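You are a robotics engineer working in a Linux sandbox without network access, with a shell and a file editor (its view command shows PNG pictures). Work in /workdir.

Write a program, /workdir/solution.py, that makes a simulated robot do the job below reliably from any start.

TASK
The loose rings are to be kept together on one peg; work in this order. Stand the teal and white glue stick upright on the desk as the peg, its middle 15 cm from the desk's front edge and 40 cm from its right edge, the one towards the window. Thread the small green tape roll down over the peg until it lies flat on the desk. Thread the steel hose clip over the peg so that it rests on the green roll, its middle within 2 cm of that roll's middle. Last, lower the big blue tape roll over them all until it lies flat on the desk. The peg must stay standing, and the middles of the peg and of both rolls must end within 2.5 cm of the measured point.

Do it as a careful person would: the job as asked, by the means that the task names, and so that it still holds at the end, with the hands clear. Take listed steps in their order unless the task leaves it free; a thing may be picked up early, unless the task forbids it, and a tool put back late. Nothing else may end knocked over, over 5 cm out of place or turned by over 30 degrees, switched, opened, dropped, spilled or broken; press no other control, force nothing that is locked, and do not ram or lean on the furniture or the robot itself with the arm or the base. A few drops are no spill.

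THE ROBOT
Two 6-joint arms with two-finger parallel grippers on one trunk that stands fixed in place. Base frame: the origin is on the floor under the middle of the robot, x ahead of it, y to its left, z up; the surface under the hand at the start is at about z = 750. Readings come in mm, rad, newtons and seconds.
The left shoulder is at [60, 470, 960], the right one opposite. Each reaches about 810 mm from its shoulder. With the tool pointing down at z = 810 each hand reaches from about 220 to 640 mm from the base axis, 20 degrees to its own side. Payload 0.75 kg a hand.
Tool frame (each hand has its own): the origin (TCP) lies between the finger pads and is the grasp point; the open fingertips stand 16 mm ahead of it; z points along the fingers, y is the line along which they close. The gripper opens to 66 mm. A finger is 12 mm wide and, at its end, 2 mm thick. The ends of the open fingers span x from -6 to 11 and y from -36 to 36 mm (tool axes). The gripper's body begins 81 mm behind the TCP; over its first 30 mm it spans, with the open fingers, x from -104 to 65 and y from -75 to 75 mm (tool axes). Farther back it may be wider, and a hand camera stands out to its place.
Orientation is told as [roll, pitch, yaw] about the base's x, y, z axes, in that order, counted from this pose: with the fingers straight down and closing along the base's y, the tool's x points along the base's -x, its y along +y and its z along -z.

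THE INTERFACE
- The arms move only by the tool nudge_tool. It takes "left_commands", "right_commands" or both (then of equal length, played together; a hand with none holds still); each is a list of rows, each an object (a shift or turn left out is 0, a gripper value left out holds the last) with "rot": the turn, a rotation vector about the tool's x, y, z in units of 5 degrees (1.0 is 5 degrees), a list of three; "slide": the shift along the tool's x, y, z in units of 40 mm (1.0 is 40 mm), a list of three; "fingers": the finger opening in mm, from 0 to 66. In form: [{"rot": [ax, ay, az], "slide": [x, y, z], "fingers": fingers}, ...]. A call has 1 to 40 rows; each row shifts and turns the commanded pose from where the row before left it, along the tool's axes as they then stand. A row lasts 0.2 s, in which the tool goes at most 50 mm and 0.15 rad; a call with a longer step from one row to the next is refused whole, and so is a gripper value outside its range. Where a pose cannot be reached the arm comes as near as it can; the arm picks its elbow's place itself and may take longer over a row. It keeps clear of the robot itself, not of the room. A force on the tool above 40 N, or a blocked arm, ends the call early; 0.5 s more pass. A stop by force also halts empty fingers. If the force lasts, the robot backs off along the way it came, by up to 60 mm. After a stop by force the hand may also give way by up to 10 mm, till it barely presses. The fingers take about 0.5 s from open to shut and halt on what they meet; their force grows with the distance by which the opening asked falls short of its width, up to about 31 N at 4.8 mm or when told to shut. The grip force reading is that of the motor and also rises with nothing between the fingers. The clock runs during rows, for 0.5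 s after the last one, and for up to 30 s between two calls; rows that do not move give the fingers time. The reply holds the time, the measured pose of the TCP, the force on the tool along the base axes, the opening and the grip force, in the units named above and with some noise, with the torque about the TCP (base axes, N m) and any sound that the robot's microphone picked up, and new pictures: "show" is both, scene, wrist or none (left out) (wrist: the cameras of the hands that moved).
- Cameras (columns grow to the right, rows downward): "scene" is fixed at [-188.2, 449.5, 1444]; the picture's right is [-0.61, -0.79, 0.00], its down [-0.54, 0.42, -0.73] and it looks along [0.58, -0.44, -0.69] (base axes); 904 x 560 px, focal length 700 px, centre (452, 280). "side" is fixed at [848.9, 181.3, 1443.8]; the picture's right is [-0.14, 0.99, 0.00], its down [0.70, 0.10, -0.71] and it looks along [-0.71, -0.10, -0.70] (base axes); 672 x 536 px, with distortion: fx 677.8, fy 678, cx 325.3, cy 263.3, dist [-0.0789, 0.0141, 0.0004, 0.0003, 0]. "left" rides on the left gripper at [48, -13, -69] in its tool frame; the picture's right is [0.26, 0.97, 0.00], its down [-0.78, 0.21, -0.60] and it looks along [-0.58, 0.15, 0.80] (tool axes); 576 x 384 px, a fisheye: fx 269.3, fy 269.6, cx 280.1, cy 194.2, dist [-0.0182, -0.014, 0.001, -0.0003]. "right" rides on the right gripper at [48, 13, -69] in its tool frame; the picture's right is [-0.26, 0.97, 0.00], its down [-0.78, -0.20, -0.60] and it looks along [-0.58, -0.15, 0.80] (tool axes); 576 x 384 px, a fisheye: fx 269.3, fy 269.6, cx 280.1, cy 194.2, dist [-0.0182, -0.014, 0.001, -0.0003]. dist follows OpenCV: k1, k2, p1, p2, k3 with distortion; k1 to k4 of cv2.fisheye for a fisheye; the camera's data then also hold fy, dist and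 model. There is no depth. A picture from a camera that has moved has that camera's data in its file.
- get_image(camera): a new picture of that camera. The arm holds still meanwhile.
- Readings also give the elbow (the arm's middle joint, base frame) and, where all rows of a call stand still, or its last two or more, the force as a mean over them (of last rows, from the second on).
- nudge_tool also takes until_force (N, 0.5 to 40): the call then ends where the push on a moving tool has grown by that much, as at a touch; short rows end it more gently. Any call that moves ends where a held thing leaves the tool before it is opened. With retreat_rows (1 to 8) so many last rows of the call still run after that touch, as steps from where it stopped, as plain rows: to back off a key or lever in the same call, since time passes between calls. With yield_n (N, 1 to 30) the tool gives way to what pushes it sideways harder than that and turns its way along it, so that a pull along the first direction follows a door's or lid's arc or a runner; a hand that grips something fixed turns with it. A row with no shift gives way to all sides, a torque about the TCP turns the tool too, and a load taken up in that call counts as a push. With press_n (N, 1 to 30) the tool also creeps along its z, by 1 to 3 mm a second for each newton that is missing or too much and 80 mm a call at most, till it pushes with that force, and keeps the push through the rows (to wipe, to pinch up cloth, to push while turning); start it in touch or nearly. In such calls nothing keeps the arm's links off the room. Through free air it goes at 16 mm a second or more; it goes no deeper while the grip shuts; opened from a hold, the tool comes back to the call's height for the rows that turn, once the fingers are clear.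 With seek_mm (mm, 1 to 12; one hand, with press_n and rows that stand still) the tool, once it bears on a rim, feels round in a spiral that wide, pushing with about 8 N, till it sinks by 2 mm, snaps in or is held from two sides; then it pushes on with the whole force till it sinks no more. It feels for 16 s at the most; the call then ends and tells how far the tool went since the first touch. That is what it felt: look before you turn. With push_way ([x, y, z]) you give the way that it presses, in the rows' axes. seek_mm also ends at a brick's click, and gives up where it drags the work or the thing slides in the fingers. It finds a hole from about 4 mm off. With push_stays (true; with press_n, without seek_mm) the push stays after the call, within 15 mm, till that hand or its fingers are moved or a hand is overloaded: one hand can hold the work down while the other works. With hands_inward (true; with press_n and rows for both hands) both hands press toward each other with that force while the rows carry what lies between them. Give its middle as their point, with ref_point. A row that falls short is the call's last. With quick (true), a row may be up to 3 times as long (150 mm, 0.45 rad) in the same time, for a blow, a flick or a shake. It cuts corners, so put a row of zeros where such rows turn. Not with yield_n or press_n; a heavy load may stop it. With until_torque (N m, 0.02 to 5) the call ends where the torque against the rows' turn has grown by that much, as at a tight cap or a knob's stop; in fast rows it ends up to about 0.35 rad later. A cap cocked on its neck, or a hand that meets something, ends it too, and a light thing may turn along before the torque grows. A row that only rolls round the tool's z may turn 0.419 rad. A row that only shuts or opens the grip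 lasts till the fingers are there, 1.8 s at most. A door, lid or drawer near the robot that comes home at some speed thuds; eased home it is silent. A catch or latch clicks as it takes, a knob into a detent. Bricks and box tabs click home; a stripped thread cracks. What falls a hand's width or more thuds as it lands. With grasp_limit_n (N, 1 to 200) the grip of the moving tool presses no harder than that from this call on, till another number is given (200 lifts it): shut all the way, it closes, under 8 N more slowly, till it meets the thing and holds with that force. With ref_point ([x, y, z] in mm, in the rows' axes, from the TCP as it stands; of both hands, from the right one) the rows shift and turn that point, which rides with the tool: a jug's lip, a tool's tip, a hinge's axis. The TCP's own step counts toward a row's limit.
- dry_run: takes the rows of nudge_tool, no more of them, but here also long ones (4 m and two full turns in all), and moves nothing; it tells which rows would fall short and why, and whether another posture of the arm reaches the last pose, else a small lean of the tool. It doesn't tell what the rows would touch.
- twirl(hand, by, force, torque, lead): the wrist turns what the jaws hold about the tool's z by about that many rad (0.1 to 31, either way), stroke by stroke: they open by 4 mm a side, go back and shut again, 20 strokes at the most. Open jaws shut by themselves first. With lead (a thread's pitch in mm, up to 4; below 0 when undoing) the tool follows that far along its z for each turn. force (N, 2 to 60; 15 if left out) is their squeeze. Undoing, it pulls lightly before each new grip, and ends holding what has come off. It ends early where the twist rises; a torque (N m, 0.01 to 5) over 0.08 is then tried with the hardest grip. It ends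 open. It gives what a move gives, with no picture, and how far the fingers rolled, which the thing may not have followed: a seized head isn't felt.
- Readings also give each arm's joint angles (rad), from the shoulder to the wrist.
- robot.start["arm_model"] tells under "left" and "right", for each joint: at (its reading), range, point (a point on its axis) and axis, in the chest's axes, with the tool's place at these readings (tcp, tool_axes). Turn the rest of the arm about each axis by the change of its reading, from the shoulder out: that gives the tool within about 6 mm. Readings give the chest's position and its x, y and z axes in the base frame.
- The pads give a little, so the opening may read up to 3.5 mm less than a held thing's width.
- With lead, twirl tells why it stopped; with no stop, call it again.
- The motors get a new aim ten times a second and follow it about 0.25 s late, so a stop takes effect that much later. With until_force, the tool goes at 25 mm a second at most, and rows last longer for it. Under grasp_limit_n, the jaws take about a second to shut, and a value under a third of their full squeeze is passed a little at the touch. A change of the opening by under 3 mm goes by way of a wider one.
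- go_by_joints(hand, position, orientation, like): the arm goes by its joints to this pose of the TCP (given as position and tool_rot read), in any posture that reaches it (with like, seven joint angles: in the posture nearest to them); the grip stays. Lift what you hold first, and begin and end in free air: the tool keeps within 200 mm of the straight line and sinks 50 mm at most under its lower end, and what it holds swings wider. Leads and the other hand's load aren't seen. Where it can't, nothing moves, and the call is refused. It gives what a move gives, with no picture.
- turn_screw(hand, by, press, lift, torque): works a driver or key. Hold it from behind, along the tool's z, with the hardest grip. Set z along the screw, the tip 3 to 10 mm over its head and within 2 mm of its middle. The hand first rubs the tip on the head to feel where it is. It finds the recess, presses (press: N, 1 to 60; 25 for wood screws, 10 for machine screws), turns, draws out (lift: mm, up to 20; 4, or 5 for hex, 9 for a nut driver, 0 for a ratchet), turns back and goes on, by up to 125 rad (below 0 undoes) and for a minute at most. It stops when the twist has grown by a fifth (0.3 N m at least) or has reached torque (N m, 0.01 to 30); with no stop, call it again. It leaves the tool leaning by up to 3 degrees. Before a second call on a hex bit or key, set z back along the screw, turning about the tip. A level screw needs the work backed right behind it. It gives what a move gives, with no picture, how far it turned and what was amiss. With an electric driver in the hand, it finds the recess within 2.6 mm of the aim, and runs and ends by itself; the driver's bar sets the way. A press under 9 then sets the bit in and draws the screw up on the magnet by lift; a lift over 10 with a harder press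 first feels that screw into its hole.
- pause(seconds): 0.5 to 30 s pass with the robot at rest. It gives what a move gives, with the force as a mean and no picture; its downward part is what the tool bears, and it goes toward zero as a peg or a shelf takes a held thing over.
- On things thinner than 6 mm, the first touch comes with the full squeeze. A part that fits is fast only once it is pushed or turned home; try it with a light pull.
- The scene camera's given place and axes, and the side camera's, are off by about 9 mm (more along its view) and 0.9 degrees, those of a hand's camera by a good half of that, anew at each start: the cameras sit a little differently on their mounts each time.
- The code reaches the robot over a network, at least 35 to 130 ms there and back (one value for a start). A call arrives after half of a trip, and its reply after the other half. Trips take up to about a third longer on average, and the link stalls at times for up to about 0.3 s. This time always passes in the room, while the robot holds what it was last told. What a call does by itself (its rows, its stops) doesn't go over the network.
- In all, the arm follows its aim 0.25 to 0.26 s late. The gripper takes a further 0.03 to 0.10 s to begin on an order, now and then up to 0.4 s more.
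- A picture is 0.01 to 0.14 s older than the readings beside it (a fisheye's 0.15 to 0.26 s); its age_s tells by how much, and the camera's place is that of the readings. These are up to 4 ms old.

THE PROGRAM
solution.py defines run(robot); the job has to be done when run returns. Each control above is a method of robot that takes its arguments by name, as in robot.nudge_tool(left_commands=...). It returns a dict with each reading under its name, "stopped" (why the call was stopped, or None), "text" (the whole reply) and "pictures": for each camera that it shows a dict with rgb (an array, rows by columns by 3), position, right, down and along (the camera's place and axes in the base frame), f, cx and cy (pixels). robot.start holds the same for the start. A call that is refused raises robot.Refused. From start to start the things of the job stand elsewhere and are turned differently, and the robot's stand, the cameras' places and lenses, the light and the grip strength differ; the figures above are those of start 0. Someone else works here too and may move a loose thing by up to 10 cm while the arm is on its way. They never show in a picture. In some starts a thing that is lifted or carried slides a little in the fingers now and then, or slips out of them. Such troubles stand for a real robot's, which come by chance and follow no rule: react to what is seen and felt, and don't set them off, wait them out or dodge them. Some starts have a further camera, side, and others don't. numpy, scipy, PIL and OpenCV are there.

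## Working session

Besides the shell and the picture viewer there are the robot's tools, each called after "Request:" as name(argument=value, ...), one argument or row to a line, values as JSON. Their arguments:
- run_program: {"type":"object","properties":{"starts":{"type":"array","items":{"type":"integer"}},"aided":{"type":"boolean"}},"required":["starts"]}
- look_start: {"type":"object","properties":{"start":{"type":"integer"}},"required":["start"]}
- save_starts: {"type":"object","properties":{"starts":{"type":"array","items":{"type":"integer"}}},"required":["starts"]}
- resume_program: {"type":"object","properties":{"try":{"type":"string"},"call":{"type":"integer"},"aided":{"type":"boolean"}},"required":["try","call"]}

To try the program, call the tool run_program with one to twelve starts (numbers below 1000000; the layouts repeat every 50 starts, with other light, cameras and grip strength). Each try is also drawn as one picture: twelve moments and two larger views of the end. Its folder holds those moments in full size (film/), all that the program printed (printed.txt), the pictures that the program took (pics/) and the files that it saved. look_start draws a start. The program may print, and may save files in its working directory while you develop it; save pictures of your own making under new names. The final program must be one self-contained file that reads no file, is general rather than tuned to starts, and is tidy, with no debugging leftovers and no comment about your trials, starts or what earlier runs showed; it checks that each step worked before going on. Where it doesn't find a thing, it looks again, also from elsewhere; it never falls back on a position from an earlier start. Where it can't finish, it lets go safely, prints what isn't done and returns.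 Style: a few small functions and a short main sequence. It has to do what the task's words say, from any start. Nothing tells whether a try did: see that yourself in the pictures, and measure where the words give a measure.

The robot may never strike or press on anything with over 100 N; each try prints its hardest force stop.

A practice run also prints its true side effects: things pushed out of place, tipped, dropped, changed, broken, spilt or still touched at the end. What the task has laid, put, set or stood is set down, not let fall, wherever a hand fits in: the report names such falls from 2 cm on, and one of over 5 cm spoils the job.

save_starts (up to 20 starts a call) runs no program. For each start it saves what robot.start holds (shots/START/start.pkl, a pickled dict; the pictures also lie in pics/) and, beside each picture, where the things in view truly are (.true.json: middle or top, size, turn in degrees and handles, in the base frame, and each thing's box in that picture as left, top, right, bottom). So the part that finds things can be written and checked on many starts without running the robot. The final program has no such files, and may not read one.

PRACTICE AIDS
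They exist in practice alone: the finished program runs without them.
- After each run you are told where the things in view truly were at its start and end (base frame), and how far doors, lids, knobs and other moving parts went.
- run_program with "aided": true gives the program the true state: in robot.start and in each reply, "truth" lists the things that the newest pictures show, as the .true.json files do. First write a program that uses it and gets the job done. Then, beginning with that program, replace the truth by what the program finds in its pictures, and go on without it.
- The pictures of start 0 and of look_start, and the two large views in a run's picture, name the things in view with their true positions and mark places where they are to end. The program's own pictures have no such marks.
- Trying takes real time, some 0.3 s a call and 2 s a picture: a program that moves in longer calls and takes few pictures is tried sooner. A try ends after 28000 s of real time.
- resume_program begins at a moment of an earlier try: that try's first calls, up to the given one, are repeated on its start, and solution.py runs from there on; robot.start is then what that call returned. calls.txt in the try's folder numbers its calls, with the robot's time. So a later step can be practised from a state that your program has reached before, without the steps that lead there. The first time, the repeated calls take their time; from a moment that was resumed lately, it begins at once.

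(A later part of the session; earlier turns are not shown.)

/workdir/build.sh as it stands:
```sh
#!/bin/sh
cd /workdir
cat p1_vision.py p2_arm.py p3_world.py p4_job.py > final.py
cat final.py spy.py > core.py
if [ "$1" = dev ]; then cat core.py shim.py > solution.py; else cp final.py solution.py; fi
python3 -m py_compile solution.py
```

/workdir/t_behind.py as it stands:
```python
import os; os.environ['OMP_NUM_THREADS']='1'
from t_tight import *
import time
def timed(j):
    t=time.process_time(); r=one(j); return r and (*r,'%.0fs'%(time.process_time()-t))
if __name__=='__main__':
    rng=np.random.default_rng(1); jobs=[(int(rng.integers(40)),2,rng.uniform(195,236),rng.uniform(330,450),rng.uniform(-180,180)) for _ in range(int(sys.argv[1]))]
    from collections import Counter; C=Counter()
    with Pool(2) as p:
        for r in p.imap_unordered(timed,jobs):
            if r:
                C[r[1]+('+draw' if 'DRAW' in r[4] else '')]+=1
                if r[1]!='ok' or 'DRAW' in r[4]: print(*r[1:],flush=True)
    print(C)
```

```bash
cd /workdir && export OMP_NUM_THREADS=1 && timeout 290 python3 t_room.py near 110 12; timeout 200 python3 t_behind.py 60 | grep -v "^ok"; sed -n '/^# -* planning/,/^# -* the job/p' solution.py; awk 'length>120' solution.py; python3 -m pyflakes solution.py 2>&1 | head
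```

```text
[((1, 'ok'), 88), ((2, 'FAIL'), 3), ((2, 'ok'), 93)]
('drag', 'gree') 3 fingers [15.9 21.3 31.6] body [0.7 2.  7.2] equip [ 4.7 12.3 16.2]
('drag', 'hose') 13 fingers [11.  20.7 22.  25.2 29.5 29.7 30.5] body [2.4 3.6 4.  4.2 4.3 4.6 9.8] equip [1.7 2.  2.7 5.2 5.8 8.2 9.3]
('give', 'gree') 99 fingers [18. 18. 18. 18. 18. 18. 18.] body [3.4 3.4 3.4 3.4 3.4 3.4 3.4] equip [38.9 38.9 43.1 43.1 43.1 43.1 43.1]
('give', 'hose') 105 fingers [2.2 2.2 2.2 2.2 2.2 2.2 2.2] body [13.7 17.5 17.5 17.5 17.5 17.5 17.5] equip [39. 39. 39. 39. 39. 39. 39.]
('take', 'gree') 99 fingers [1.4 3.  4.3 4.3 6.9 7.3 8.7] body [0.  0.1 1.  1.1 1.1 7.2 9.5] equip [1.2 3.3 4.7 4.8 4.9 8.2 8.2]
('take', 'hose') 105 fingers [0.  3.2 3.4 4.7 7.  7.  7. ] body [0.5 0.9 2.7 4.4 5.5 6.  6.1] equip [0.5 3.7 4.7 9.3 9.3 9.3 9.3]
FAIL desk [ 300. -470.] depth 221 along 423 yaw 41  4s
FAIL desk [ 300. -420.] depth 225 along 408 yaw -25  4s
FAIL desk [ 300. -420.] depth 233 along 413 yaw 0  5s
FAIL desk [ 250. -420.] depth 221 along 413 yaw 8  4s
FAIL desk [ 250. -470.] depth 230 along 418 yaw 37  5s
FAIL desk [ 300. -470.] depth 207 along 424 yaw -90  5s
Counter({'ok': 32, 'ok+draw': 18, 'FAIL': 6})
# ---------------------------------------------------------------- planning

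PINCH = np.array([4.0, 0.0, 10.0])      # the middle of the pads' contact, in the tool's axes
DRAG = 50                               # how far a ring is drawn out of a tight spot

# A way to move a thing: the hand, the tool's frames for taking it and for setting it down, and its new frame.
Way = namedtuple("Way", "hand take give target")


def grips(thing):
    """The tool's frames on a thing, in the thing's frame, each with a cost."""
    hold = thing.hold
    for rank, lean in enumerate(hold.leans):
        for side in {hold.radius, -hold.radius}:
            yield rank * .15, tool_frame([0, side, hold.height], 0, lean) @ pose(-PINCH)


def opening_for(world, thing):
    """How wide the fingers come down on a thing; among nested things there is little room."""
    nested = any(apart(other.foot, thing.foot) < thing.radius for other in world.others(thing))
    return thing.hold.after if nested else thing.hold.before


def costs_of(world, hand, thing, tools, opening):
    """The cost, by room and reach, of each of some frames of the tool on a thing."""
    points = np.array([carried(tool, gripper_points(opening)) for tool in tools])
    depth, _, height = within(world.desk.frame, points).T
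    room = np.array([np.maximum(FREE_DEPTH - depth, height - EQUIPMENT_HEIGHT).min(0),
                     np.maximum(points[..., 0] - BEAM_FRONT, points[..., 2] - BEAM_TOP).min(1),
                     *(other.clearance(points) for other in world.others(thing))])
    costs = np.where((room > 0) & (points[..., 2].min(1) > DESK_Z), 3 * np.exp(-abs(room) / 7), np.inf).sum(0)
    return costs + [hand.strain(tool) for tool in tools]


def best_turn(world, hand, thing, frame, grip, opening, yaws=Thing.yaws):
    """Turn a grip round a thing at a frame; gives the least cost and the tool's frame."""
    tools = [frame @ pose(0, turn(UP * np.radians(yaw))) @ grip for yaw in yaws]
    costs = costs_of(world, hand, thing, tools, opening)
    return costs.min(), tools[costs.argmin()]


def plan(world, hands, thing, targets):
    """The best way to bring a thing to the first of these frames that a hand can bring it to, if any."""
    takes = []
    for hand, (cost, grip) in product(hands, grips(thing)):
        to_take, take = best_turn(world, hand, thing, thing.frame, grip, opening_for(world, thing), thing.yaws)
        failures = sum(np.linalg.norm(difference(take, tried) * [1, 1, 1, 150, 150, 150]) < 20 for tried in world.tried)
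        if to_take < np.inf:
            takes.append((cost + to_take + failures, hand, grip, take))
    for target in targets:
        best, least = None, np.inf
        for cost, hand, grip, take in takes:
            to_give, give = best_turn(world, hand, thing, target, grip, thing.hold.width)
            cost += to_give + .1 * hand.strain(shifted(take, difference(give, take) / 2))
            if cost < least:
                best, least = Way(hand, take, give, target), cost
        if best:
            return best
    return None


def plan_drag(world, ring):
    """The best way to draw a ring to where it has more room, with the shut fingers in its hole, if any."""
    best, least = None, np.inf
    for heading in range(0, 360, 30):
        way = tilted(heading, 0)[:, 0]
        path = ring.foot + np.linspace(8, DRAG, 6)[:, None] * way
        depth = within(world.desk.frame, path)[:, 0]
        room = np.min([depth, FREE_DEPTH - depth, *(other.clearance(path[:, None]) for other in world.others(ring))], 0)
        if room.min() < ring.radius:
            continue
        for hand, yaw, lean in product(world.hands, range(0, 360, 20), (15, 5, 30, -10)):
            take = tool_frame(ring.foot + UP * ring.hold.height + 4 * way, yaw, lean) @ pose(-PINCH)
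            tools = [shifted(take, way * length) for length in np.linspace(0, DRAG + ring.hole - 9, 7)]
            cost = costs_of(world, hand, ring, tools, 0).max() + 10 * np.exp((ring.radius - room[-1]) / 20)
            if cost < least:
                best, least = Way(hand, take, tools[-1], shifted(ring.frame, way * DRAG)), cost
    return best


def free_spots(world, thing, hands):
    """Empty places on the desk for a thing, the roomiest and easiest to reach for these hands first."""
    places = lattice(np.arange(thing.radius + 20, FREE_DEPTH - thing.radius - 20, 15), range(100, 900, 15), [0])
    spots = carried(world.desk.frame, places)
    room = apart(spots, world.goal) - (world.green if thing in (world.peg, world.blue) else world.blue).radius
    for other in world.others(thing):
        room = np.minimum(room, other.clearance(spots[:, None]))
    room -= thing.radius
    reach = np.max([apart(spots, hand.points[1]) for hand in hands], 0)
    order = np.argsort(3 * np.exp(-room / 15) + np.exp((reach - 620) / 30) + 4 * np.exp(-places[:, 0] / 30))
    return spots[order[room[order] > 10]][:80:8]


def stopovers(world, thing):
    """Frames in which to leave a thing for the time being; a lying peg may have to be turned round first."""
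    spots = free_spots(world, thing, world.hands)
    yield from (pose(spot) for spot in spots)
    if thing.lies:
        for heading, spot in product((180, 150, 110, 280, 250, 70), spots):
            target = pose(spot + UP * thing.radius, tilted(heading, 90)) @ pose(-UP * thing.height / 2)
            axis = carried(target, np.linspace(0, thing.height)[:, None] * UP)
            room = min(within(world.desk.frame, axis)[:, 0].min() - 40,
                       *(other.clearance(axis) for other in world.others(thing)))
            if room > thing.radius + 10 and target[:3, 2] @ thing.frame[:3, 2] < .95:
                yield target


# ---------------------------------------------------------------- handling

def approach(world, hand, thing, tool, opening):
    """Come down to the tool's frame on a thing, looking at each step; the hand's shadow may spoil the last look."""
    planned, grip = thing.frame, np.linalg.solve(thing.frame, tool)
    world.tried.append(tool)
    visit(world, hand, stand_off(tool), opening)
    for height in (120, 70, 40, 22, 0, None):
        if thing not in world.look(hand, thing) and (thing.frame is None or height is not None):
            thing.frame = None
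            raise Trouble(f"the {thing.name} is not where it was")
        moved = difference(thing.frame, planned)
        if np.linalg.norm(moved[:3]) > 12 or np.linalg.norm(moved[3:]) > .35:
            raise Trouble(f"the {thing.name} lies otherwise than planned")
        if height == 120:
            hand.travel(thing.frame @ grip)
        elif height is not None:
            hand.move(shifted(thing.frame @ grip, UP * height), 1.2 + height / 40)


def drag(world, ring, way):
    """Draw a ring over the desk, and see where it has got to."""
    approach(world, way.hand, ring, way.take, 0)
    way.hand.glide(shifted(way.hand.frame, difference(way.give, way.take)), 4)
    world.put(ring, way.target, 6)
    way.hand.rise()
    way.hand.fingers(66)
    confirm(world, way.hand, way.give, ring)


def pick(world, hand, thing, tool):
    """Grip a thing and lift it."""
    opening = opening_for(world, thing)
    approach(world, hand, thing, tool, opening)
    grip = np.linalg.solve(hand.frame, thing.frame)
    grip[1, 3] = np.sign(grip[1, 3]) * thing.hold.radius
    hand.fingers(0)
    if not -5 < hand.opening - thing.hold.width < 3:
        hand.fingers(opening)
        raise Trouble(f"the fingers missed the {thing.name}")
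    hand.load, hand.grip, thing.placed = thing, grip, False
    world.tried.clear()
    world.look(hand)
    hand.rise(thing.frame[:3, 2] if thing is world.peg and thing.askew else UP)


def level(hand, tool, target):
    """A frame near the tool's that has the held thing's foot and axis where a target's are."""
    axes = turn(np.cross((tool @ hand.grip)[:3, 2], target[:3, 2])) @ tool[:3, :3]
    return pose(target[:3, 3] - axes @ hand.grip[:3, 3], axes)


def lower(world, hand, tool, target):
    """Lower the held thing, looking at each step, till it bears on its target."""
    thing = hand.load
    for height in DESK_Z + np.array([106, 88, 60, 38, 24, 10]):
        if target()[2, 3] + 4 < height < (hand.frame @ hand.grip)[2, 3]:
            world.look(hand)
            hand.move(level(hand, tool, shifted(target(), UP * (height - target()[2, 3]))))
    world.look(hand)
    for _ in range(3):
        if hand.glide(level(hand, tool, shifted(target(), -2.5 * UP)), 4)[2] < 3.5:
            break
    world.look(hand)
    if thing.foot[2] > target()[2, 3] + 3.5 or thing.frame[:3, 2] @ target()[:3, 2] < np.cos(.12):
        raise Trouble(f"the {thing.name} does not come to rest")


def place(world, hand, tool, target):
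    """Carry the held thing to a target, set it down, let go and see that it stays."""
    thing = hand.load
    hand.travel(tool)
    lower(world, hand, tool, target)
    resting = level(hand, hand.frame, target()) @ hand.grip
    resting[:2, 3] = thing.foot[:2]
    world.put(thing, resting, 2)
    hand.load = None
    hand.fingers(thing.hold.after)
    world.look(hand)
    confirm(world, hand, tool, thing)


def set_aside(world, hand):
    """Put the held thing down on a free spot."""
    thing, grip = hand.load, np.linalg.inv(hand.grip)
    hand.rise()
    for spot in free_spots(world, thing, [hand]):
        cost, tool = best_turn(world, hand, thing, pose(spot), grip, thing.hold.width)
        if cost < np.inf:
            return place(world, hand, tool, lambda: pose(spot))
    raise Hopeless(f"there is no room for the {thing.name}")


def shift_one(world, things):
    """Bring the first of these things that a hand can move to a free spot; a ring with no room for a grip is drawn."""
    for thing in things:
        way = plan(world, world.hands, thing, stopovers(world, thing))
        if way:
            pick(world, way.hand, thing, way.take)
            return place(world, way.hand, way.give, lambda: way.target)
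    for ring in things:
        way = plan_drag(world, ring) if ring.hole and not ring.askew else None
        if way:
            return drag(world, ring, way)
    things[0].frame = None
    raise Trouble(f"no hand can move the {things[0].name} from where it seems to be")


# ---------------------------------------------------------------- the job
python3.13: No module named pyflakes
```

```bash
cd /workdir && ./build.sh && cp solution.py old/final_040.py && for p in p1_vision p2_arm p3_world p4_job; do cp $p.py old/${p}_040.py; done && grep -n "SPY\|say(\|_fault\|open(" solution.py; wc -l solution.py
```

```text
1063 solution.py
```

Request:
run_program(
  starts=[95,99,101,107,113,124,132,138,141,146],
  aided=false,
)

```text
start 95: the program ran to its end; ended at 420 s after 268 calls; force stops 0; side effects: none; picture: runs/040_start95/film.png
truly, at the start (base frame, mm): glue stick middle [464.0, 22.0, 798.0], turned -74.0 degrees; teal desk front strip top [385.0, 350.0, 750.0], turned -90.0 degrees; insulating tape middle [305.0, 57.0, 759.0], turned -109.0 degrees; hose clip middle [410.0, -302.0, 756.0], turned -128.0 degrees; masking tape middle [340.0, 288.0, 762.0], turned -127.0 degrees; mode dial middle [546.0, 131.0, 802.0], turned to 0.0 degrees (shut 0.0, open 60.0); speed dial middle [546.0, 196.0, 802.0], turned to 90.0 degrees (shut 0.0, open 180.0); blue-spot cap middle [561.0, 33.0, 821.0], turned -90.0 degrees; green-spot cap middle [561.0, -39.0, 821.0], turned -40.0 degrees; reject bin middle [595.0, -285.0, 775.0], turned -90.0 degrees; pass bin middle [595.0, -155.0, 775.0], turned -90.0 degrees; rear belt selector middle [546.0, 262.0, 802.0], turned to 0.0 degrees (shut -45.0, open 45.0); blue-topped cylinder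 middle [561.0, 33.0, 789.0], turned -90.0 degrees; green-topped cylinder middle [561.0, -39.0, 789.0], turned -40.0 degrees; emergency stop button middle [608.0, 129.0, 819.0], slid to 0.0 (shut 0.0, open 6.0); orange-spot cap middle [629.0, -39.0, 821.0], turned 60.0 degrees
truly, at the end (base frame, mm): glue stick middle [403.0, -117.0, 798.0], turned -35.0 degrees; teal desk front strip top [385.0, 350.0, 750.0], turned -90.0 degrees; insulating tape middle [404.0, -120.0, 759.0], turned 170.0 degrees; hose clip middle [399.0, -119.0, 775.0], turned -84.0 degrees; masking tape middle [405.0, -117.0, 762.0], turned 119.0 degrees; front belt selector middle [546.0, 328.0, 802.0], turned to 0.0 degrees (shut -45.0, open 45.0); rear belt selector middle [546.0, 262.0, 802.0], turned to 0.0 degrees (shut -45.0, open 45.0); speed dial middle [546.0, 196.0, 802.0], turned to 90.0 degrees (shut 0.0, open 180.0); speed table note middle [569.0, 429.0, 751.0]; power switch middle [609.0, 340.0, 796.0], turned to 11.0 degrees (shut -11.0, open 11.0); reject bin middle [595.0, -285.0, 775.0], turned -90.0 degrees; mode dial middle [546.0, 131.0, 802.0], turned to 0.0 degrees (shut 0.0, open 60.0); jog button middle [609.0, 215.0, 794.0], slid to -0.0 (shut 0.0, open 3.0); reset button middle [609.0, 180.0, 794.0], slid to -0.0 (shut 0.0, open 3.0); front drive wheel middle [641.0, 534.0, 801.0], turned to 0.0 degrees (shut 0.0, open 360.0); sensor lead middle [634.0, 522.0, 759.0]
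truly, parts that move: mode dial turns from 0 (shut) to 60 (open) degrees: 0 at the start, 0 to 0 on the way, 0 at the end; speed dial turns from 0 (shut) to 180 (open) degrees: 90 at the start, 90 to 90 on the way, 90 at the end; rear belt selector turns from -45 (shut) to 45 (open) degrees: 0 at the start, 0 to 0 on the way, 0 at the end; emergency stop button slides from 0 (shut) to 6 (open) mm: 0 at the start, 0 to 0 on the way, 0 at the end; front belt selector turns from -45 (shut) to 45 (open) degrees: 0 at the start, 0 to 0 on the way, 0 at the end; power switch turns from -11 (shut) to 11 (open) degrees: 11 at the start, 11 to 11 on the way, 11 at the end; jog button slides from 0 (shut) to 3 (open) mm: -0 at the start, -0 to -0 on the way, -0 at the end; reset button slides from 0 (shut) to 3 (open) mm: -0 at the start, -0 to -0 on the way, -0 at the end
Trying again: the blue tape roll lies otherwise than planned.
Trying again: the blue tape roll slipped out of the fingers.
The peg stands with all three rings on it.

start 99: the program ran to its end; ended at 401 s after 263 calls; force stops 0; side effects: none; picture: runs/040_start99/film.png
truly, at the start (base frame, mm): glue stick middle [487.0, 54.0, 798.0], turned -138.0 degrees; teal desk front strip top [385.0, 400.0, 750.0], turned -90.0 degrees; insulating tape middle [303.0, 85.0, 759.0], turned 15.0 degrees; hose clip middle [451.0, -211.0, 756.0], turned -161.0 degrees; masking tape middle [443.0, 254.0, 762.0], turned -42.0 degrees; mode dial middle [546.0, 181.0, 802.0], turned to 0.0 degrees (shut 0.0, open 60.0); speed dial middle [546.0, 246.0, 802.0], turned to 90.0 degrees (shut 0.0, open 180.0); blue-spot cap middle [561.0, 83.0, 821.0], turned -90.0 degrees; emergency stop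 button middle [608.0, 179.0, 819.0], slid to 0.0 (shut 0.0, open 6.0); rear belt selector middle [546.0, 312.0, 802.0], turned to 0.0 degrees (shut -45.0, open 45.0); blue-topped cylinder middle [561.0, 83.0, 789.0], turned -90.0 degrees; green-spot cap middle [561.0, 11.0, 821.0], turned -40.0 degrees; reset button middle [609.0, 230.0, 794.0], slid to -0.0 (shut 0.0, open 3.0); jog button middle [609.0, 265.0, 794.0], slid to -0.0 (shut 0.0, open 3.0); yellow-spot cap middle [629.0, 83.0, 821.0], turned 10.0 degrees; front belt selector middle [546.0, 378.0, 802.0], turned to 0.0 degrees (shut -45.0, open 45.0)
truly, at the end (base frame, mm): glue stick middle [405.0, -66.0, 798.0], turned -167.0 degrees; teal desk front strip top [385.0, 400.0, 750.0], turned -90.0 degrees; insulating tape middle [406.0, -68.0, 759.0], turned -35.0 degrees; hose clip middle [402.0, -69.0, 775.0], turned -66.0 degrees; masking tape middle [405.0, -66.0, 762.0], turned -176.0 degrees; front belt selector middle [546.0, 378.0, 802.0], turned to 0.0 degrees (shut -45.0, open 45.0); rear belt selector middle [546.0, 312.0, 802.0], turned to 0.0 degrees (shut -45.0, open 45.0); speed dial middle [546.0, 246.0, 802.0], turned to 90.0 degrees (shut 0.0, open 180.0); power switch middle [609.0, 390.0, 796.0], turned to 11.0 degrees (shut -11.0, open 11.0); mode dial middle [546.0, 181.0, 802.0], turned to 0.0 degrees (shut 0.0, open 60.0); speed table note middle [569.0, 479.0, 751.0]; jog button middle [609.0, 265.0, 794.0], slid to -0.0 (shut 0.0, open 3.0); reset button middle [609.0, 230.0, 794.0], slid to -0.0 (shut 0.0, open 3.0); reject bin middle [595.0, -235.0, 775.0], turned -90.0 degrees; emergency stop button middle [608.0, 179.0, 819.0], slid to 0.0 (shut 0.0, open 6.0); blue-spot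 cap middle [561.0, 83.0, 821.0], turned -90.0 degrees
truly, parts that move: mode dial turns from 0 (shut) to 60 (open) degrees: 0 at the start, 0 to 0 on the way, 0 at the end; speed dial turns from 0 (shut) to 180 (open) degrees: 90 at the start, 90 to 90 on the way, 90 at the end; emergency stop button slides from 0 (shut) to 6 (open) mm: 0 at the start, 0 to 0 on the way, 0 at the end; rear belt selector turns from -45 (shut) to 45 (open) degrees: 0 at the start, 0 to 0 on the way, 0 at the end; reset button slides from 0 (shut) to 3 (open) mm: -0 at the start, -0 to -0 on the way, -0 at the end; jog button slides from 0 (shut) to 3 (open) mm: -0 at the start, -0 to -0 on the way, -0 at the end; front belt selector turns from -45 (shut) to 45 (open) degrees: 0 at the start, 0 to 0 on the way, 0 at the end; power switch turns from -11 (shut) to 11 (open) degrees: 11 at the start, 11 to 11 on the way, 11 at the end
Trying again: the blue tape roll slipped out of the fingers.
The peg stands with all three rings on it.

start 101: the program ran to its end; ended at 513 s after 299 calls; force stops 0; side effects: none; picture: runs/040_start101/film.png
truly, at the start (base frame, mm): glue stick middle [432.0, -36.0, 798.0], turned -31.0 degrees; teal desk front strip top [385.0, 350.0, 750.0], turned -90.0 degrees; insulating tape middle [282.0, -83.0, 759.0], turned 51.0 degrees; hose clip middle [471.0, -300.0, 756.0], turned -61.0 degrees; masking tape middle [436.0, 98.0, 762.0], turned 78.0 degrees; blue-spot cap middle [561.0, 33.0, 821.0], turned -90.0 degrees; mode dial middle [546.0, 131.0, 802.0], turned to 0.0 degrees (shut 0.0, open 60.0); speed dial middle [546.0, 196.0, 802.0], turned to 90.0 degrees (shut 0.0, open 180.0); green-spot cap middle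 [561.0, -39.0, 821.0], turned -40.0 degrees; blue-topped cylinder middle [561.0, 33.0, 789.0], turned -90.0 degrees; emergency stop button middle [608.0, 129.0, 819.0], slid to 0.0 (shut 0.0, open 6.0); rear belt selector middle [546.0, 262.0, 802.0], turned to 0.0 degrees (shut -45.0, open 45.0); green-topped cylinder middle [561.0, -39.0, 789.0], turned -40.0 degrees; yellow-spot cap middle [629.0, 33.0, 821.0], turned 10.0 degrees; reset button middle [609.0, 180.0, 794.0], slid to -0.0 (shut 0.0, open 3.0); reject bin middle [595.0, -285.0, 775.0], turned -90.0 degrees
truly, at the end (base frame, mm): glue stick middle [402.0, -117.0, 798.0], turned -31.0 degrees; teal desk front strip top [385.0, 350.0, 750.0], turned -90.0 degrees; insulating tape middle [402.0, -119.0, 759.0], turned 25.0 degrees; hose clip middle [400.0, -124.0, 775.0], turned -27.0 degrees; masking tape middle [403.0, -115.0, 762.0], turned 35.0 degrees; front belt selector middle [546.0, 328.0, 802.0], turned to 0.0 degrees (shut -45.0, open 45.0); rear belt selector middle [546.0, 262.0, 802.0], turned to 0.0 degrees (shut -45.0, open 45.0); speed dial middle [546.0, 196.0, 802.0], turned to 90.0 degrees (shut 0.0, open 180.0); speed table note middle [569.0, 429.0, 751.0]; power switch middle [609.0, 340.0, 796.0], turned to 11.0 degrees (shut -11.0, open 11.0); reject bin middle [595.0, -285.0, 775.0], turned -90.0 degrees; mode dial middle [546.0, 131.0, 802.0], turned to 0.0 degrees (shut 0.0, open 60.0); jog button middle [609.0, 215.0, 794.0], slid to -0.0 (shut 0.0, open 3.0); reset button middle [609.0, 180.0, 794.0], slid to -0.0 (shut 0.0, open 3.0); front drive wheel middle [641.0, 534.0, 801.0], turned to 0.0 degrees (shut 0.0, open 360.0); sensor lead middle [634.0, 522.0, 759.0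]
truly, parts that move: mode dial turns from 0 (shut) to 60 (open) degrees: 0 at the start, 0 to 0 on the way, 0 at the end; speed dial turns from 0 (shut) to 180 (open) degrees: 90 at the start, 90 to 90 on the way, 90 at the end; emergency stop button slides from 0 (shut) to 6 (open) mm: 0 at the start, 0 to 0 on the way, 0 at the end; rear belt selector turns from -45 (shut) to 45 (open) degrees: 0 at the start, 0 to 0 on the way, 0 at the end; reset button slides from 0 (shut) to 3 (open) mm: -0 at the start, -0 to -0 on the way, -0 at the end; front belt selector turns from -45 (shut) to 45 (open) degrees: 0 at the start, 0 to 0 on the way, 0 at the end; power switch turns from -11 (shut) to 11 (open) degrees: 11 at the start, 11 to 11 on the way, 11 at the end; jog button slides from 0 (shut) to 3 (open) mm: -0 at the start, -0 to -0 on the way, -0 at the end
Trying again: the green tape roll lies otherwise than planned.
Trying again: the green tape roll slipped out of the fingers.
Trying again: the blue tape roll slipped out of the fingers.
The peg stands with all three rings on it.

start 107: the program ran to its end; ended at 431 s after 282 calls; force stops 0; side effects: none; picture: runs/040_start107/film.png
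truly, at the start (base frame, mm): glue stick middle [537.0, -4.0, 798.0], turned -101.0 degrees; teal desk front strip top [435.0, 400.0, 750.0], turned -90.0 degrees; insulating tape middle [349.0, 171.0, 759.0], turned 149.0 degrees; hose clip middle [466.0, -220.0, 756.0], turned -24.0 degrees; masking tape middle [427.0, 312.0, 762.0], turned 80.0 degrees; green-spot cap middle [611.0, 11.0, 821.0], turned -40.0 degrees; mode dial middle [596.0, 181.0, 802.0], turned to 0.0 degrees (shut 0.0, open 60.0); speed dial middle [596.0, 246.0, 802.0], turned to 90.0 degrees (shut 0.0, open 180.0); green-topped cylinder middle [611.0, 11.0, 789.0], turned -40.0 degrees; pass bin middle [645.0, -105.0, 775.0], turned -90.0 degrees; rear belt selector middle [596.0, 312.0, 802.0], turned to 0.0 degrees (shut -45.0, open 45.0); blue-spot cap middle [611.0, 83.0, 821.0], turned -90.0 degrees; orange-spot cap middle [679.0, 11.0, 821.0], turned 60.0 degrees; reject bin middle [645.0, -235.0, 775.0], turned -90.0 degrees; emergency stop button middle [658.0, 179.0, 819.0], slid to 0.0 (shut 0.0, open 6.0); blue-topped cylinder middle [611.0, 83.0, 789.0], turned -90.0 degrees
truly, at the end (base frame, mm): glue stick middle [452.0, -65.0, 798.0], turned -110.0 degrees; teal desk front strip top [435.0, 400.0, 750.0], turned -90.0 degrees; insulating tape middle [454.0, -65.0, 759.0], turned 120.0 degrees; hose clip middle [451.0, -69.0, 775.0], turned -14.0 degrees; masking tape middle [452.0, -63.0, 762.0], turned -1.0 degrees; front belt selector middle [596.0, 378.0, 802.0], turned to 0.0 degrees (shut -45.0, open 45.0); rear belt selector middle [596.0, 312.0, 802.0], turned to 0.0 degrees (shut -45.0, open 45.0); speed dial middle [596.0, 246.0, 802.0], turned to 90.0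 degrees (shut 0.0, open 180.0); mode dial middle [596.0, 181.0, 802.0], turned to 0.0 degrees (shut 0.0, open 60.0); power switch middle [659.0, 390.0, 796.0], turned to 11.0 degrees (shut -11.0, open 11.0); speed table note middle [619.0, 479.0, 751.0]; jog button middle [659.0, 265.0, 794.0], slid to -0.0 (shut 0.0, open 3.0); reject bin middle [645.0, -235.0, 775.0], turned -90.0 degrees; reset button middle [659.0, 230.0, 794.0], slid to -0.0 (shut 0.0, open 3.0); emergency stop button middle [658.0, 179.0, 819.0], slid to 0.0 (shut 0.0, open 6.0)
truly, parts that move: mode dial turns from 0 (shut) to 60 (open) degrees: 0 at the start, 0 to 0 on the way, 0 at the end; speed dial turns from 0 (shut) to 180 (open) degrees: 90 at the start, 90 to 90 on the way, 90 at the end; rear belt selector turns from -45 (shut) to 45 (open) degrees: 0 at the start, 0 to 0 on the way, 0 at the end; emergency stop button slides from 0 (shut) to 6 (open) mm: 0 at the start, 0 to 0 on the way, 0 at the end; front belt selector turns from -45 (shut) to 45 (open) degrees: 0 at the start, 0 to 0 on the way, 0 at the end; power switch turns from -11 (shut) to 11 (open) degrees: 11 at the start, 11 to 11 on the way, 11 at the end; jog button slides from 0 (shut) to 3 (open) mm: -0 at the start, -0 to -0 on the way, -0 at the end; reset button slides from 0 (shut) to 3 (open) mm: -0 at the start, -0 to -0 on the way, -0 at the end
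Trying again: the hose clip lies otherwise than planned.
Trying again: the blue tape roll slipped out of the fingers.
The peg stands with all three rings on it.

start 113: the program ran to its end; ended at 327 s after 215 calls; force stops 0; side effects: none; picture: runs/040_start113/film.png
truly, at the start (base frame, mm): glue stick middle [486.0, 139.0, 798.0], turned -11.0 degrees; teal desk front strip top [385.0, 400.0, 750.0], turned -90.0 degrees; insulating tape middle [442.0, 42.0, 759.0], turned 3.0 degrees; hose clip middle [340.0, -151.0, 756.0], turned -95.0 degrees; masking tape middle [309.0, 163.0, 762.0], turned -110.0 degrees; mode dial middle [546.0, 181.0, 802.0], turned to 0.0 degrees (shut 0.0, open 60.0); speed dial middle [546.0, 246.0, 802.0], turned to 90.0 degrees (shut 0.0, open 180.0); rear belt selector middle [546.0, 312.0, 802.0], turned to 0.0 degrees (shut -45.0, open 45.0); blue-spot cap middle [561.0, 83.0, 821.0], turned -90.0 degrees; emergency stop button middle [608.0, 179.0, 819.0], slid to 0.0 (shut 0.0, open 6.0); blue-topped cylinder middle [561.0, 83.0, 789.0], turned -90.0 degrees; reset button middle [609.0, 230.0, 794.0], slid to -0.0 (shut 0.0, open 3.0); front belt selector middle [546.0, 378.0, 802.0], turned to 0.0 degrees (shut -45.0, open 45.0); jog button middle [609.0, 265.0, 794.0], slid to -0.0 (shut 0.0, open 3.0); green-spot cap middle [561.0, 11.0, 821.0], turned -40.0 degrees; yellow-spot cap middle [629.0, 83.0, 821.0], turned 10.0 degrees
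truly, at the end (base frame, mm): glue stick middle [404.0, -67.0, 798.0], turned -81.0 degrees; teal desk front strip top [385.0, 400.0, 750.0], turned -90.0 degrees; insulating tape middle [405.0, -63.0, 759.0], turned -46.0 degrees; hose clip middle [402.0, -67.0, 775.0], turned -76.0 degrees; masking tape middle [404.0, -66.0, 762.0], turned -172.0 degrees; front belt selector middle [546.0, 378.0, 802.0], turned to 0.0 degrees (shut -45.0, open 45.0); rear belt selector middle [546.0, 312.0, 802.0], turned to 0.0 degrees (shut -45.0, open 45.0); speed dial middle [546.0, 246.0, 802.0], turned to 90.0 degrees (shut 0.0, open 180.0); mode dial middle [546.0, 181.0, 802.0], turned to 0.0 degrees (shut 0.0, open 60.0); speed table note middle [569.0, 479.0, 751.0]; jog button middle [609.0, 265.0, 794.0], slid to -0.0 (shut 0.0, open 3.0); reject bin middle [595.0, -235.0, 775.0], turned -90.0 degrees; reset button middle [609.0, 230.0, 794.0], slid to -0.0 (shut 0.0, open 3.0); emergency stop button middle [608.0, 179.0, 819.0], slid to 0.0 (shut 0.0, open 6.0); blue-spot cap middle [561.0, 83.0, 821.0], turned -90.0 degrees; front drive wheel middle [641.0, 584.0, 801.0], turned to 0.0 degrees (shut 0.0, open 360.0)
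truly, parts that move: mode dial turns from 0 (shut) to 60 (open) degrees: 0 at the start, 0 to 0 on the way, 0 at the end; speed dial turns from 0 (shut) to 180 (open) degrees: 90 at the start, 90 to 90 on the way, 90 at the end; rear belt selector turns from -45 (shut) to 45 (open) degrees: 0 at the start, 0 to 0 on the way, 0 at the end; emergency stop button slides from 0 (shut) to 6 (open) mm: 0 at the start, 0 to 0 on the way, 0 at the end; reset button slides from 0 (shut) to 3 (open) mm: -0 at the start, -0 to -0 on the way, -0 at the end; front belt selector turns from -45 (shut) to 45 (open) degrees: 0 at the start, 0 to 0 on the way, 0 at the end; jog button slides from 0 (shut) to 3 (open) mm: -0 at the start, -0 to -0 on the way, -0 at the end; power switch turns from -11 (shut) to 11 (open) degrees: 11 at the start, 11 to 11 on the way, 11 at the end
The peg stands with all three rings on it.

start 124: the program ran to its end; ended at 532 s after 345 calls; force stops 0; side effects: none; picture: runs/040_start124/film.png
truly, at the start (base frame, mm): glue stick middle [532.0, 154.0, 798.0], turned -134.0 degrees; teal desk front strip top [435.0, 400.0, 750.0], turned -90.0 degrees; insulating tape middle [361.0, 97.0, 759.0], turned -143.0 degrees; hose clip middle [409.0, -172.0, 756.0], turned -105.0 degrees; masking tape middle [366.0, 333.0, 762.0], turned -54.0 degrees; green-spot cap middle [611.0, 11.0, 821.0], turned -40.0 degrees; blue-spot cap middle [611.0, 83.0, 821.0], turned -90.0 degrees; green-topped cylinder middle [611.0, 11.0, 789.0], turned -40.0 degrees
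truly, at the end (base frame, mm): glue stick middle [452.0, -71.0, 798.0], turned 176.0 degrees; teal desk front strip top [435.0, 400.0, 750.0], turned -90.0 degrees; insulating tape middle [452.0, -67.0, 759.0], turned 160.0 degrees; hose clip middle [455.0, -66.0, 775.0], turned 109.0 degrees; masking tape middle [454.0, -70.0, 762.0], turned -114.0 degrees; front belt selector middle [596.0, 378.0, 802.0], turned to 0.0 degrees (shut -45.0, open 45.0); rear belt selector middle [596.0, 312.0, 802.0], turned to 0.0 degrees (shut -45.0, open 45.0); speed dial middle [596.0, 246.0, 802.0], turned to 90.0 degrees (shut 0.0, open 180.0); mode dial middle [596.0, 181.0, 802.0], turned to 0.0 degrees (shut 0.0, open 60.0); power switch middle [659.0, 390.0, 796.0], turned to 11.0 degrees (shut -11.0, open 11.0); speed table note middle [619.0, 479.0, 751.0]; jog button middle [659.0, 265.0, 794.0], slid to -0.0 (shut 0.0, open 3.0); reject bin middle [645.0, -235.0, 775.0], turned -90.0 degrees; reset button middle [659.0, 230.0, 794.0], slid to -0.0 (shut 0.0, open 3.0)
truly, parts that move: front belt selector turns from -45 (shut) to 45 (open) degrees: 0 at the start, 0 to 0 on the way, 0 at the end; rear belt selector turns from -45 (shut) to 45 (open) degrees: 0 at the start, 0 to 0 on the way, 0 at the end; speed dial turns from 0 (shut) to 180 (open) degrees: 90 at the start, 90 to 90 on the way, 90 at the end; mode dial turns from 0 (shut) to 60 (open) degrees: 0 at the start, 0 to 0 on the way, 0 at the end; power switch turns from -11 (shut) to 11 (open) degrees: 11 at the start, 11 to 11 on the way, 11 at the end; jog button slides from 0 (shut) to 3 (open) mm: -0 at the start, -0 to -0 on the way, -0 at the end; reset button slides from 0 (shut) to 3 (open)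 mm: -0 at the start, -0 to -0 on the way, -0 at the end; emergency stop button slides from 0 (shut) to 6 (open) mm: 0 at the start, 0 to 0 on the way, 0 at the end
Trying again: the hose clip slipped out of the fingers.
Trying again: the hose clip lies otherwise than planned.
Trying again: the hose clip slipped out of the fingers.
Trying again: the hose clip lies otherwise than planned.
The peg stands with all three rings on it.

start 132: the program ran to its end; ended at 432 s after 278 calls; force stops 0; side effects: none; picture: runs/040_start132/film.png
truly, at the start (base frame, mm): glue stick middle [536.0, 25.0, 798.0], turned -47.0 degrees; teal desk front strip top [435.0, 400.0, 750.0], turned -90.0 degrees; insulating tape middle [356.0, -45.0, 759.0], turned -137.0 degrees; hose clip middle [521.0, -166.0, 756.0], turned -163.0 degrees; masking tape middle [499.0, 238.0, 762.0], turned 20.0 degrees; blue-spot cap middle [611.0, 83.0, 821.0], turned -90.0 degrees; mode dial middle [596.0, 181.0, 802.0], turned to 0.0 degrees (shut 0.0, open 60.0); green-spot cap middle [611.0, 11.0, 821.0], turned -40.0 degrees; blue-topped cylinder middle [611.0, 83.0, 789.0], turned -90.0 degrees; speed dial middle [596.0, 246.0, 802.0], turned to 90.0 degrees (shut 0.0, open 180.0); green-topped cylinder middle [611.0, 11.0, 789.0], turned -40.0 degrees; emergency stop button middle [658.0, 179.0, 819.0], slid to 0.0 (shut 0.0, open 6.0); yellow-spot cap middle [679.0, 83.0, 821.0], turned 10.0 degrees; rear belt selector middle [596.0, 312.0, 802.0], turned to 0.0 degrees (shut -45.0, open 45.0); grey test piece tray middle [645.0, 47.0, 759.0], turned -90.0 degrees; orange-spot cap middle [679.0, 11.0, 821.0], turned 60.0 degrees
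truly, at the end (base frame, mm): glue stick middle [452.0, -68.0, 798.0], turned -137.0 degrees; teal desk front strip top [435.0, 400.0, 750.0], turned -90.0 degrees; insulating tape middle [452.0, -68.0, 759.0], turned -126.0 degrees; hose clip middle [448.0, -68.0, 775.0], turned -86.0 degrees; masking tape middle [453.0, -64.0, 762.0], turned -63.0 degrees; front belt selector middle [596.0, 378.0, 802.0], turned to 0.0 degrees (shut -45.0, open 45.0); rear belt selector middle [596.0, 312.0, 802.0], turned to 0.0 degrees (shut -45.0, open 45.0); speed dial middle [596.0, 246.0, 802.0], turned to 90.0 degrees (shut 0.0, open 180.0); mode dial middle [596.0, 181.0, 802.0], turned to 0.0 degrees (shut 0.0, open 60.0); speed table note middle [619.0, 479.0, 751.0]; power switch middle [659.0, 390.0, 796.0], turned to 11.0 degrees (shut -11.0, open 11.0); reject bin middle [645.0, -235.0, 775.0], turned -90.0 degrees; jog button middle [659.0, 265.0, 794.0], slid to -0.0 (shut 0.0, open 3.0); reset button middle [659.0, 230.0, 794.0], slid to -0.0 (shut 0.0, open 3.0)
truly, parts that move: mode dial turns from 0 (shut) to 60 (open) degrees: 0 at the start, 0 to 0 on the way, 0 at the end; speed dial turns from 0 (shut) to 180 (open) degrees: 90 at the start, 90 to 90 on the way, 90 at the end; emergency stop button slides from 0 (shut) to 6 (open) mm: 0 at the start, 0 to 0 on the way, 0 at the end; rear belt selector turns from -45 (shut) to 45 (open) degrees: 0 at the start, 0 to 0 on the way, 0 at the end; front belt selector turns from -45 (shut) to 45 (open) degrees: 0 at the start, 0 to 0 on the way, 0 at the end; power switch turns from -11 (shut) to 11 (open) degrees: 11 at the start, 11 to 11 on the way, 11 at the end; jog button slides from 0 (shut) to 3 (open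) mm: -0 at the start, -0 to -0 on the way, -0 at the end; reset button slides from 0 (shut) to 3 (open) mm: -0 at the start, -0 to -0 on the way, -0 at the end
Trying again: the blue tape roll slipped out of the fingers.
The peg stands with all three rings on it.

start 138: the program ran to its end; ended at 725 s after 454 calls; force stops 0; side effects: none; picture: runs/040_start138/film.png
truly, at the start (base frame, mm): glue stick middle [488.0, 89.0, 798.0], turned 15.0 degrees; teal desk front strip top [385.0, 400.0, 750.0], turned -90.0 degrees; insulating tape middle [347.0, 47.0, 759.0], turned -19.0 degrees; hose clip middle [462.0, -223.0, 756.0], turned -95.0 degrees; masking tape middle [443.0, 240.0, 762.0], turned -10.0 degrees; blue-spot cap middle [561.0, 83.0, 821.0], turned -90.0 degrees; mode dial middle [546.0, 181.0, 802.0], turned to 0.0 degrees (shut 0.0, open 60.0); green-spot cap middle [561.0, 11.0, 821.0], turned -40.0 degrees; blue-topped cylinder middle [561.0, 83.0, 789.0], turned -90.0 degrees; speed dial middle [546.0, 246.0, 802.0], turned to 90.0 degrees (shut 0.0, open 180.0); green-topped cylinder middle [561.0, 11.0, 789.0], turned -40.0 degrees; emergency stop button middle [608.0, 179.0, 819.0], slid to 0.0 (shut 0.0, open 6.0); yellow-spot cap middle [629.0, 83.0, 821.0], turned 10.0 degrees; rear belt selector middle [546.0, 312.0, 802.0], turned to 0.0 degrees (shut -45.0, open 45.0); pass bin middle [595.0, -105.0, 775.0], turned -90.0 degrees; orange-spot cap middle [629.0, 11.0, 821.0], turned 60.0 degrees
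truly, at the end (base frame, mm): glue stick middle [402.0, -66.0, 798.0], turned -27.0 degrees; teal desk front strip top [385.0, 400.0, 750.0], turned -90.0 degrees; insulating tape middle [400.0, -63.0, 759.0], turned -66.0 degrees; hose clip middle [397.0, -66.0, 775.0], turned -68.0 degrees; masking tape middle [404.0, -64.0, 762.0], turned 5.0 degrees; front belt selector middle [546.0, 378.0, 802.0], turned to 0.0 degrees (shut -45.0, open 45.0); rear belt selector middle [546.0, 312.0, 802.0], turned to 0.0 degrees (shut -45.0, open 45.0); speed dial middle [546.0, 246.0, 802.0], turned to 90.0 degrees (shut 0.0, open 180.0); power switch middle [609.0, 390.0, 796.0], turned to 11.0 degrees (shut -11.0, open 11.0); mode dial middle [546.0, 181.0, 802.0], turned to 0.0 degrees (shut 0.0, open 60.0); speed table note middle [569.0, 479.0, 751.0]; jog button middle [609.0, 265.0, 794.0], slid to -0.0 (shut 0.0, open 3.0); reset button middle [609.0, 230.0, 794.0], slid to -0.0 (shut 0.0, open 3.0); reject bin middle [595.0, -235.0, 775.0], turned -90.0 degrees; emergency stop button middle [608.0, 179.0, 819.0], slid to 0.0 (shut 0.0, open 6.0); blue-spot cap middle [561.0, 83.0, 821.0], turned -90.0 degrees
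truly, parts that move: mode dial turns from 0 (shut) to 60 (open) degrees: 0 at the start, 0 to 0 on the way, 0 at the end; speed dial turns from 0 (shut) to 180 (open) degrees: 90 at the start, 90 to 90 on the way, 90 at the end; emergency stop button slides from 0 (shut) to 6 (open) mm: 0 at the start, 0 to 0 on the way, 0 at the end; rear belt selector turns from -45 (shut) to 45 (open) degrees: 0 at the start, 0 to 0 on the way, 0 at the end; front belt selector turns from -45 (shut) to 45 (open) degrees: 0 at the start, 0 to 0 on the way, 0 at the end; power switch turns from -11 (shut) to 11 (open) degrees: 11 at the start, 11 to 11 on the way, 11 at the end; jog button slides from 0 (shut) to 3 (open) mm: -0 at the start, -0 to -0 on the way, -0 at the end; reset button slides from 0 (shut) to 3 (open) mm: -0 at the start, -0 to -0 on the way, -0 at the end
Trying again: the glue stick has left its place.
Trying again: the hose clip slipped out of the fingers.
The peg stands with all three rings on it.

start 141: the program ran to its end; ended at 407 s after 278 calls; force stops 0; side effects: none; picture: runs/040_start141/film.png
truly, at the start (base frame, mm): glue stick middle [457.0, 172.0, 798.0], turned 104.0 degrees; teal desk front strip top [385.0, 450.0, 750.0], turned -90.0 degrees; insulating tape middle [284.0, -23.0, 759.0], turned -172.0 degrees; hose clip middle [316.0, -145.0, 756.0], turned 70.0 degrees; masking tape middle [320.0, 372.0, 762.0], turned 67.0 degrees; mode dial middle [546.0, 231.0, 802.0], turned to 0.0 degrees (shut 0.0, open 60.0); speed dial middle [546.0, 296.0, 802.0], turned to 90.0 degrees (shut 0.0, open 180.0); rear belt selector middle [546.0, 362.0, 802.0], turned to 0.0 degrees (shut -45.0, open 45.0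); blue-spot cap middle [561.0, 133.0, 821.0], turned -90.0 degrees; emergency stop button middle [608.0, 229.0, 819.0], slid to 0.0 (shut 0.0, open 6.0); reset button middle [609.0, 280.0, 794.0], slid to -0.0 (shut 0.0, open 3.0); jog button middle [609.0, 315.0, 794.0], slid to -0.0 (shut 0.0, open 3.0); blue-topped cylinder middle [561.0, 133.0, 789.0], turned -90.0 degrees; front belt selector middle [546.0, 428.0, 802.0], turned to 0.0 degrees (shut -45.0, open 45.0); green-spot cap middle [561.0, 61.0, 821.0], turned -40.0 degrees; yellow-spot cap middle [629.0, 133.0, 821.0], turned 10.0 degrees
truly, at the end (base frame, mm): glue stick middle [401.0, -18.0, 798.0], turned 51.0 degrees; teal desk front strip top [385.0, 450.0, 750.0], turned -90.0 degrees; insulating tape middle [399.0, -14.0, 759.0], turned 150.0 degrees; hose clip middle [403.0, -15.0, 775.0], turned 120.0 degrees; masking tape middle [400.0, -17.0, 762.0], turned 117.0 degrees; rear belt selector middle [546.0, 362.0, 802.0], turned to 0.0 degrees (shut -45.0, open 45.0); front belt selector middle [546.0, 428.0, 802.0], turned to 0.0 degrees (shut -45.0, open 45.0); speed dial middle [546.0, 296.0, 802.0], turned to 90.0 degrees (shut 0.0, open 180.0); mode dial middle [546.0, 231.0, 802.0], turned to 0.0 degrees (shut 0.0, open 60.0); power switch middle [609.0, 440.0, 796.0], turned to 11.0 degrees (shut -11.0, open 11.0); jog button middle [609.0, 315.0, 794.0], slid to -0.0 (shut 0.0, open 3.0); reset button middle [609.0, 280.0, 794.0], slid to -0.0 (shut 0.0, open 3.0); emergency stop button middle [608.0, 229.0, 819.0], slid to 0.0 (shut 0.0, open 6.0); speed table note middle [569.0, 529.0, 751.0]; blue-spot cap middle [561.0, 133.0, 821.0], turned -90.0 degrees; blue-topped cylinder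 middle [561.0, 133.0, 789.0], turned -90.0 degrees
truly, parts that move: mode dial turns from 0 (shut) to 60 (open) degrees: 0 at the start, 0 to 0 on the way, 0 at the end; speed dial turns from 0 (shut) to 180 (open) degrees: 90 at the start, 90 to 90 on the way, 90 at the end; rear belt selector turns from -45 (shut) to 45 (open) degrees: 0 at the start, 0 to 0 on the way, 0 at the end; emergency stop button slides from 0 (shut) to 6 (open) mm: 0 at the start, 0 to 0 on the way, 0 at the end; reset button slides from 0 (shut) to 3 (open) mm: -0 at the start, -0 to -0 on the way, -0 at the end; jog button slides from 0 (shut) to 3 (open) mm: -0 at the start, -0 to -0 on the way, -0 at the end; front belt selector turns from -45 (shut) to 45 (open) degrees: 0 at the start, 0 to 0 on the way, 0 at the end; power switch turns from -11 (shut) to 11 (open) degrees: 11 at the start, 11 to 11 on the way, 11 at the end
Trying again: the green tape roll lies otherwise than planned.
The peg stands with all three rings on it.

start 146: the program ran to its end; ended at 394 s after 271 calls; force stops 0; side effects: none; picture: runs/040_start146/film.png
truly, at the start (base frame, mm): glue stick middle [474.0, 162.0, 798.0], turned -11.0 degrees; teal desk front strip top [385.0, 350.0, 750.0], turned -90.0 degrees; insulating tape middle [427.0, -49.0, 759.0], turned -132.0 degrees; hose clip middle [446.0, -261.0, 756.0], turned -169.0 degrees; masking tape middle [361.0, 151.0, 762.0], turned -9.0 degrees; mode dial middle [546.0, 131.0, 802.0], turned to 0.0 degrees (shut 0.0, open 60.0); speed dial middle [546.0, 196.0, 802.0], turned to 90.0 degrees (shut 0.0, open 180.0); blue-spot cap middle [561.0, 33.0, 821.0], turned -90.0 degrees; rear belt selector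 middle [546.0, 262.0, 802.0], turned to 0.0 degrees (shut -45.0, open 45.0); emergency stop button middle [608.0, 129.0, 819.0], slid to 0.0 (shut 0.0, open 6.0); blue-topped cylinder middle [561.0, 33.0, 789.0], turned -90.0 degrees; green-spot cap middle [561.0, -39.0, 821.0], turned -40.0 degrees; front belt selector middle [546.0, 328.0, 802.0], turned to 0.0 degrees (shut -45.0, open 45.0); reset button middle [609.0, 180.0, 794.0], slid to -0.0 (shut 0.0, open 3.0); jog button middle [609.0, 215.0, 794.0], slid to -0.0 (shut 0.0, open 3.0); yellow-spot cap middle [629.0, 33.0, 821.0], turned 10.0 degrees
truly, at the end (base frame, mm): glue stick middle [404.0, -119.0, 798.0], turned -71.0 degrees; teal desk front strip top [385.0, 350.0, 750.0], turned -90.0 degrees; insulating tape middle [406.0, -121.0, 759.0], turned -112.0 degrees; hose clip middle [400.0, -122.0, 775.0], turned -85.0 degrees; masking tape middle [407.0, -118.0, 762.0], turned -96.0 degrees; front belt selector middle [546.0, 328.0, 802.0], turned to 0.0 degrees (shut -45.0, open 45.0); rear belt selector middle [546.0, 262.0, 802.0], turned to 0.0 degrees (shut -45.0, open 45.0); speed dial middle [546.0, 196.0, 802.0], turned to 90.0 degrees (shut 0.0, open 180.0); speed table note middle [569.0, 429.0, 751.0]; power switch middle [609.0, 340.0, 796.0], turned to 11.0 degrees (shut -11.0, open 11.0); reject bin middle [595.0, -285.0, 775.0], turned -90.0 degrees; mode dial middle [546.0, 131.0, 802.0], turned to 0.0 degrees (shut 0.0, open 60.0); jog button middle [609.0, 215.0, 794.0], slid to -0.0 (shut 0.0, open 3.0); reset button middle [609.0, 180.0, 794.0], slid to -0.0 (shut 0.0, open 3.0); front drive wheel middle [641.0, 534.0, 801.0], turned to 0.0 degrees (shut 0.0, open 360.0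); sensor lead middle [634.0, 522.0, 759.0]
truly, parts that move: mode dial turns from 0 (shut) to 60 (open) degrees: 0 at the start, 0 to 0 on the way, 0 at the end; speed dial turns from 0 (shut) to 180 (open) degrees: 90 at the start, 90 to 90 on the way, 90 at the end; rear belt selector turns from -45 (shut) to 45 (open) degrees: 0 at the start, 0 to 0 on the way, 0 at the end; emergency stop button slides from 0 (shut) to 6 (open) mm: 0 at the start, 0 to 0 on the way, 0 at the end; front belt selector turns from -45 (shut) to 45 (open) degrees: 0 at the start, 0 to 0 on the way, 0 at the end; reset button slides from 0 (shut) to 3 (open) mm: -0 at the start, -0 to -0 on the way, -0 at the end; jog button slides from 0 (shut) to 3 (open) mm: -0 at the start, -0 to -0 on the way, -0 at the end; power switch turns from -11 (shut) to 11 (open) degrees: 11 at the start, 11 to 11 on the way, 11 at the end
The peg stands with all three rings on it.
```

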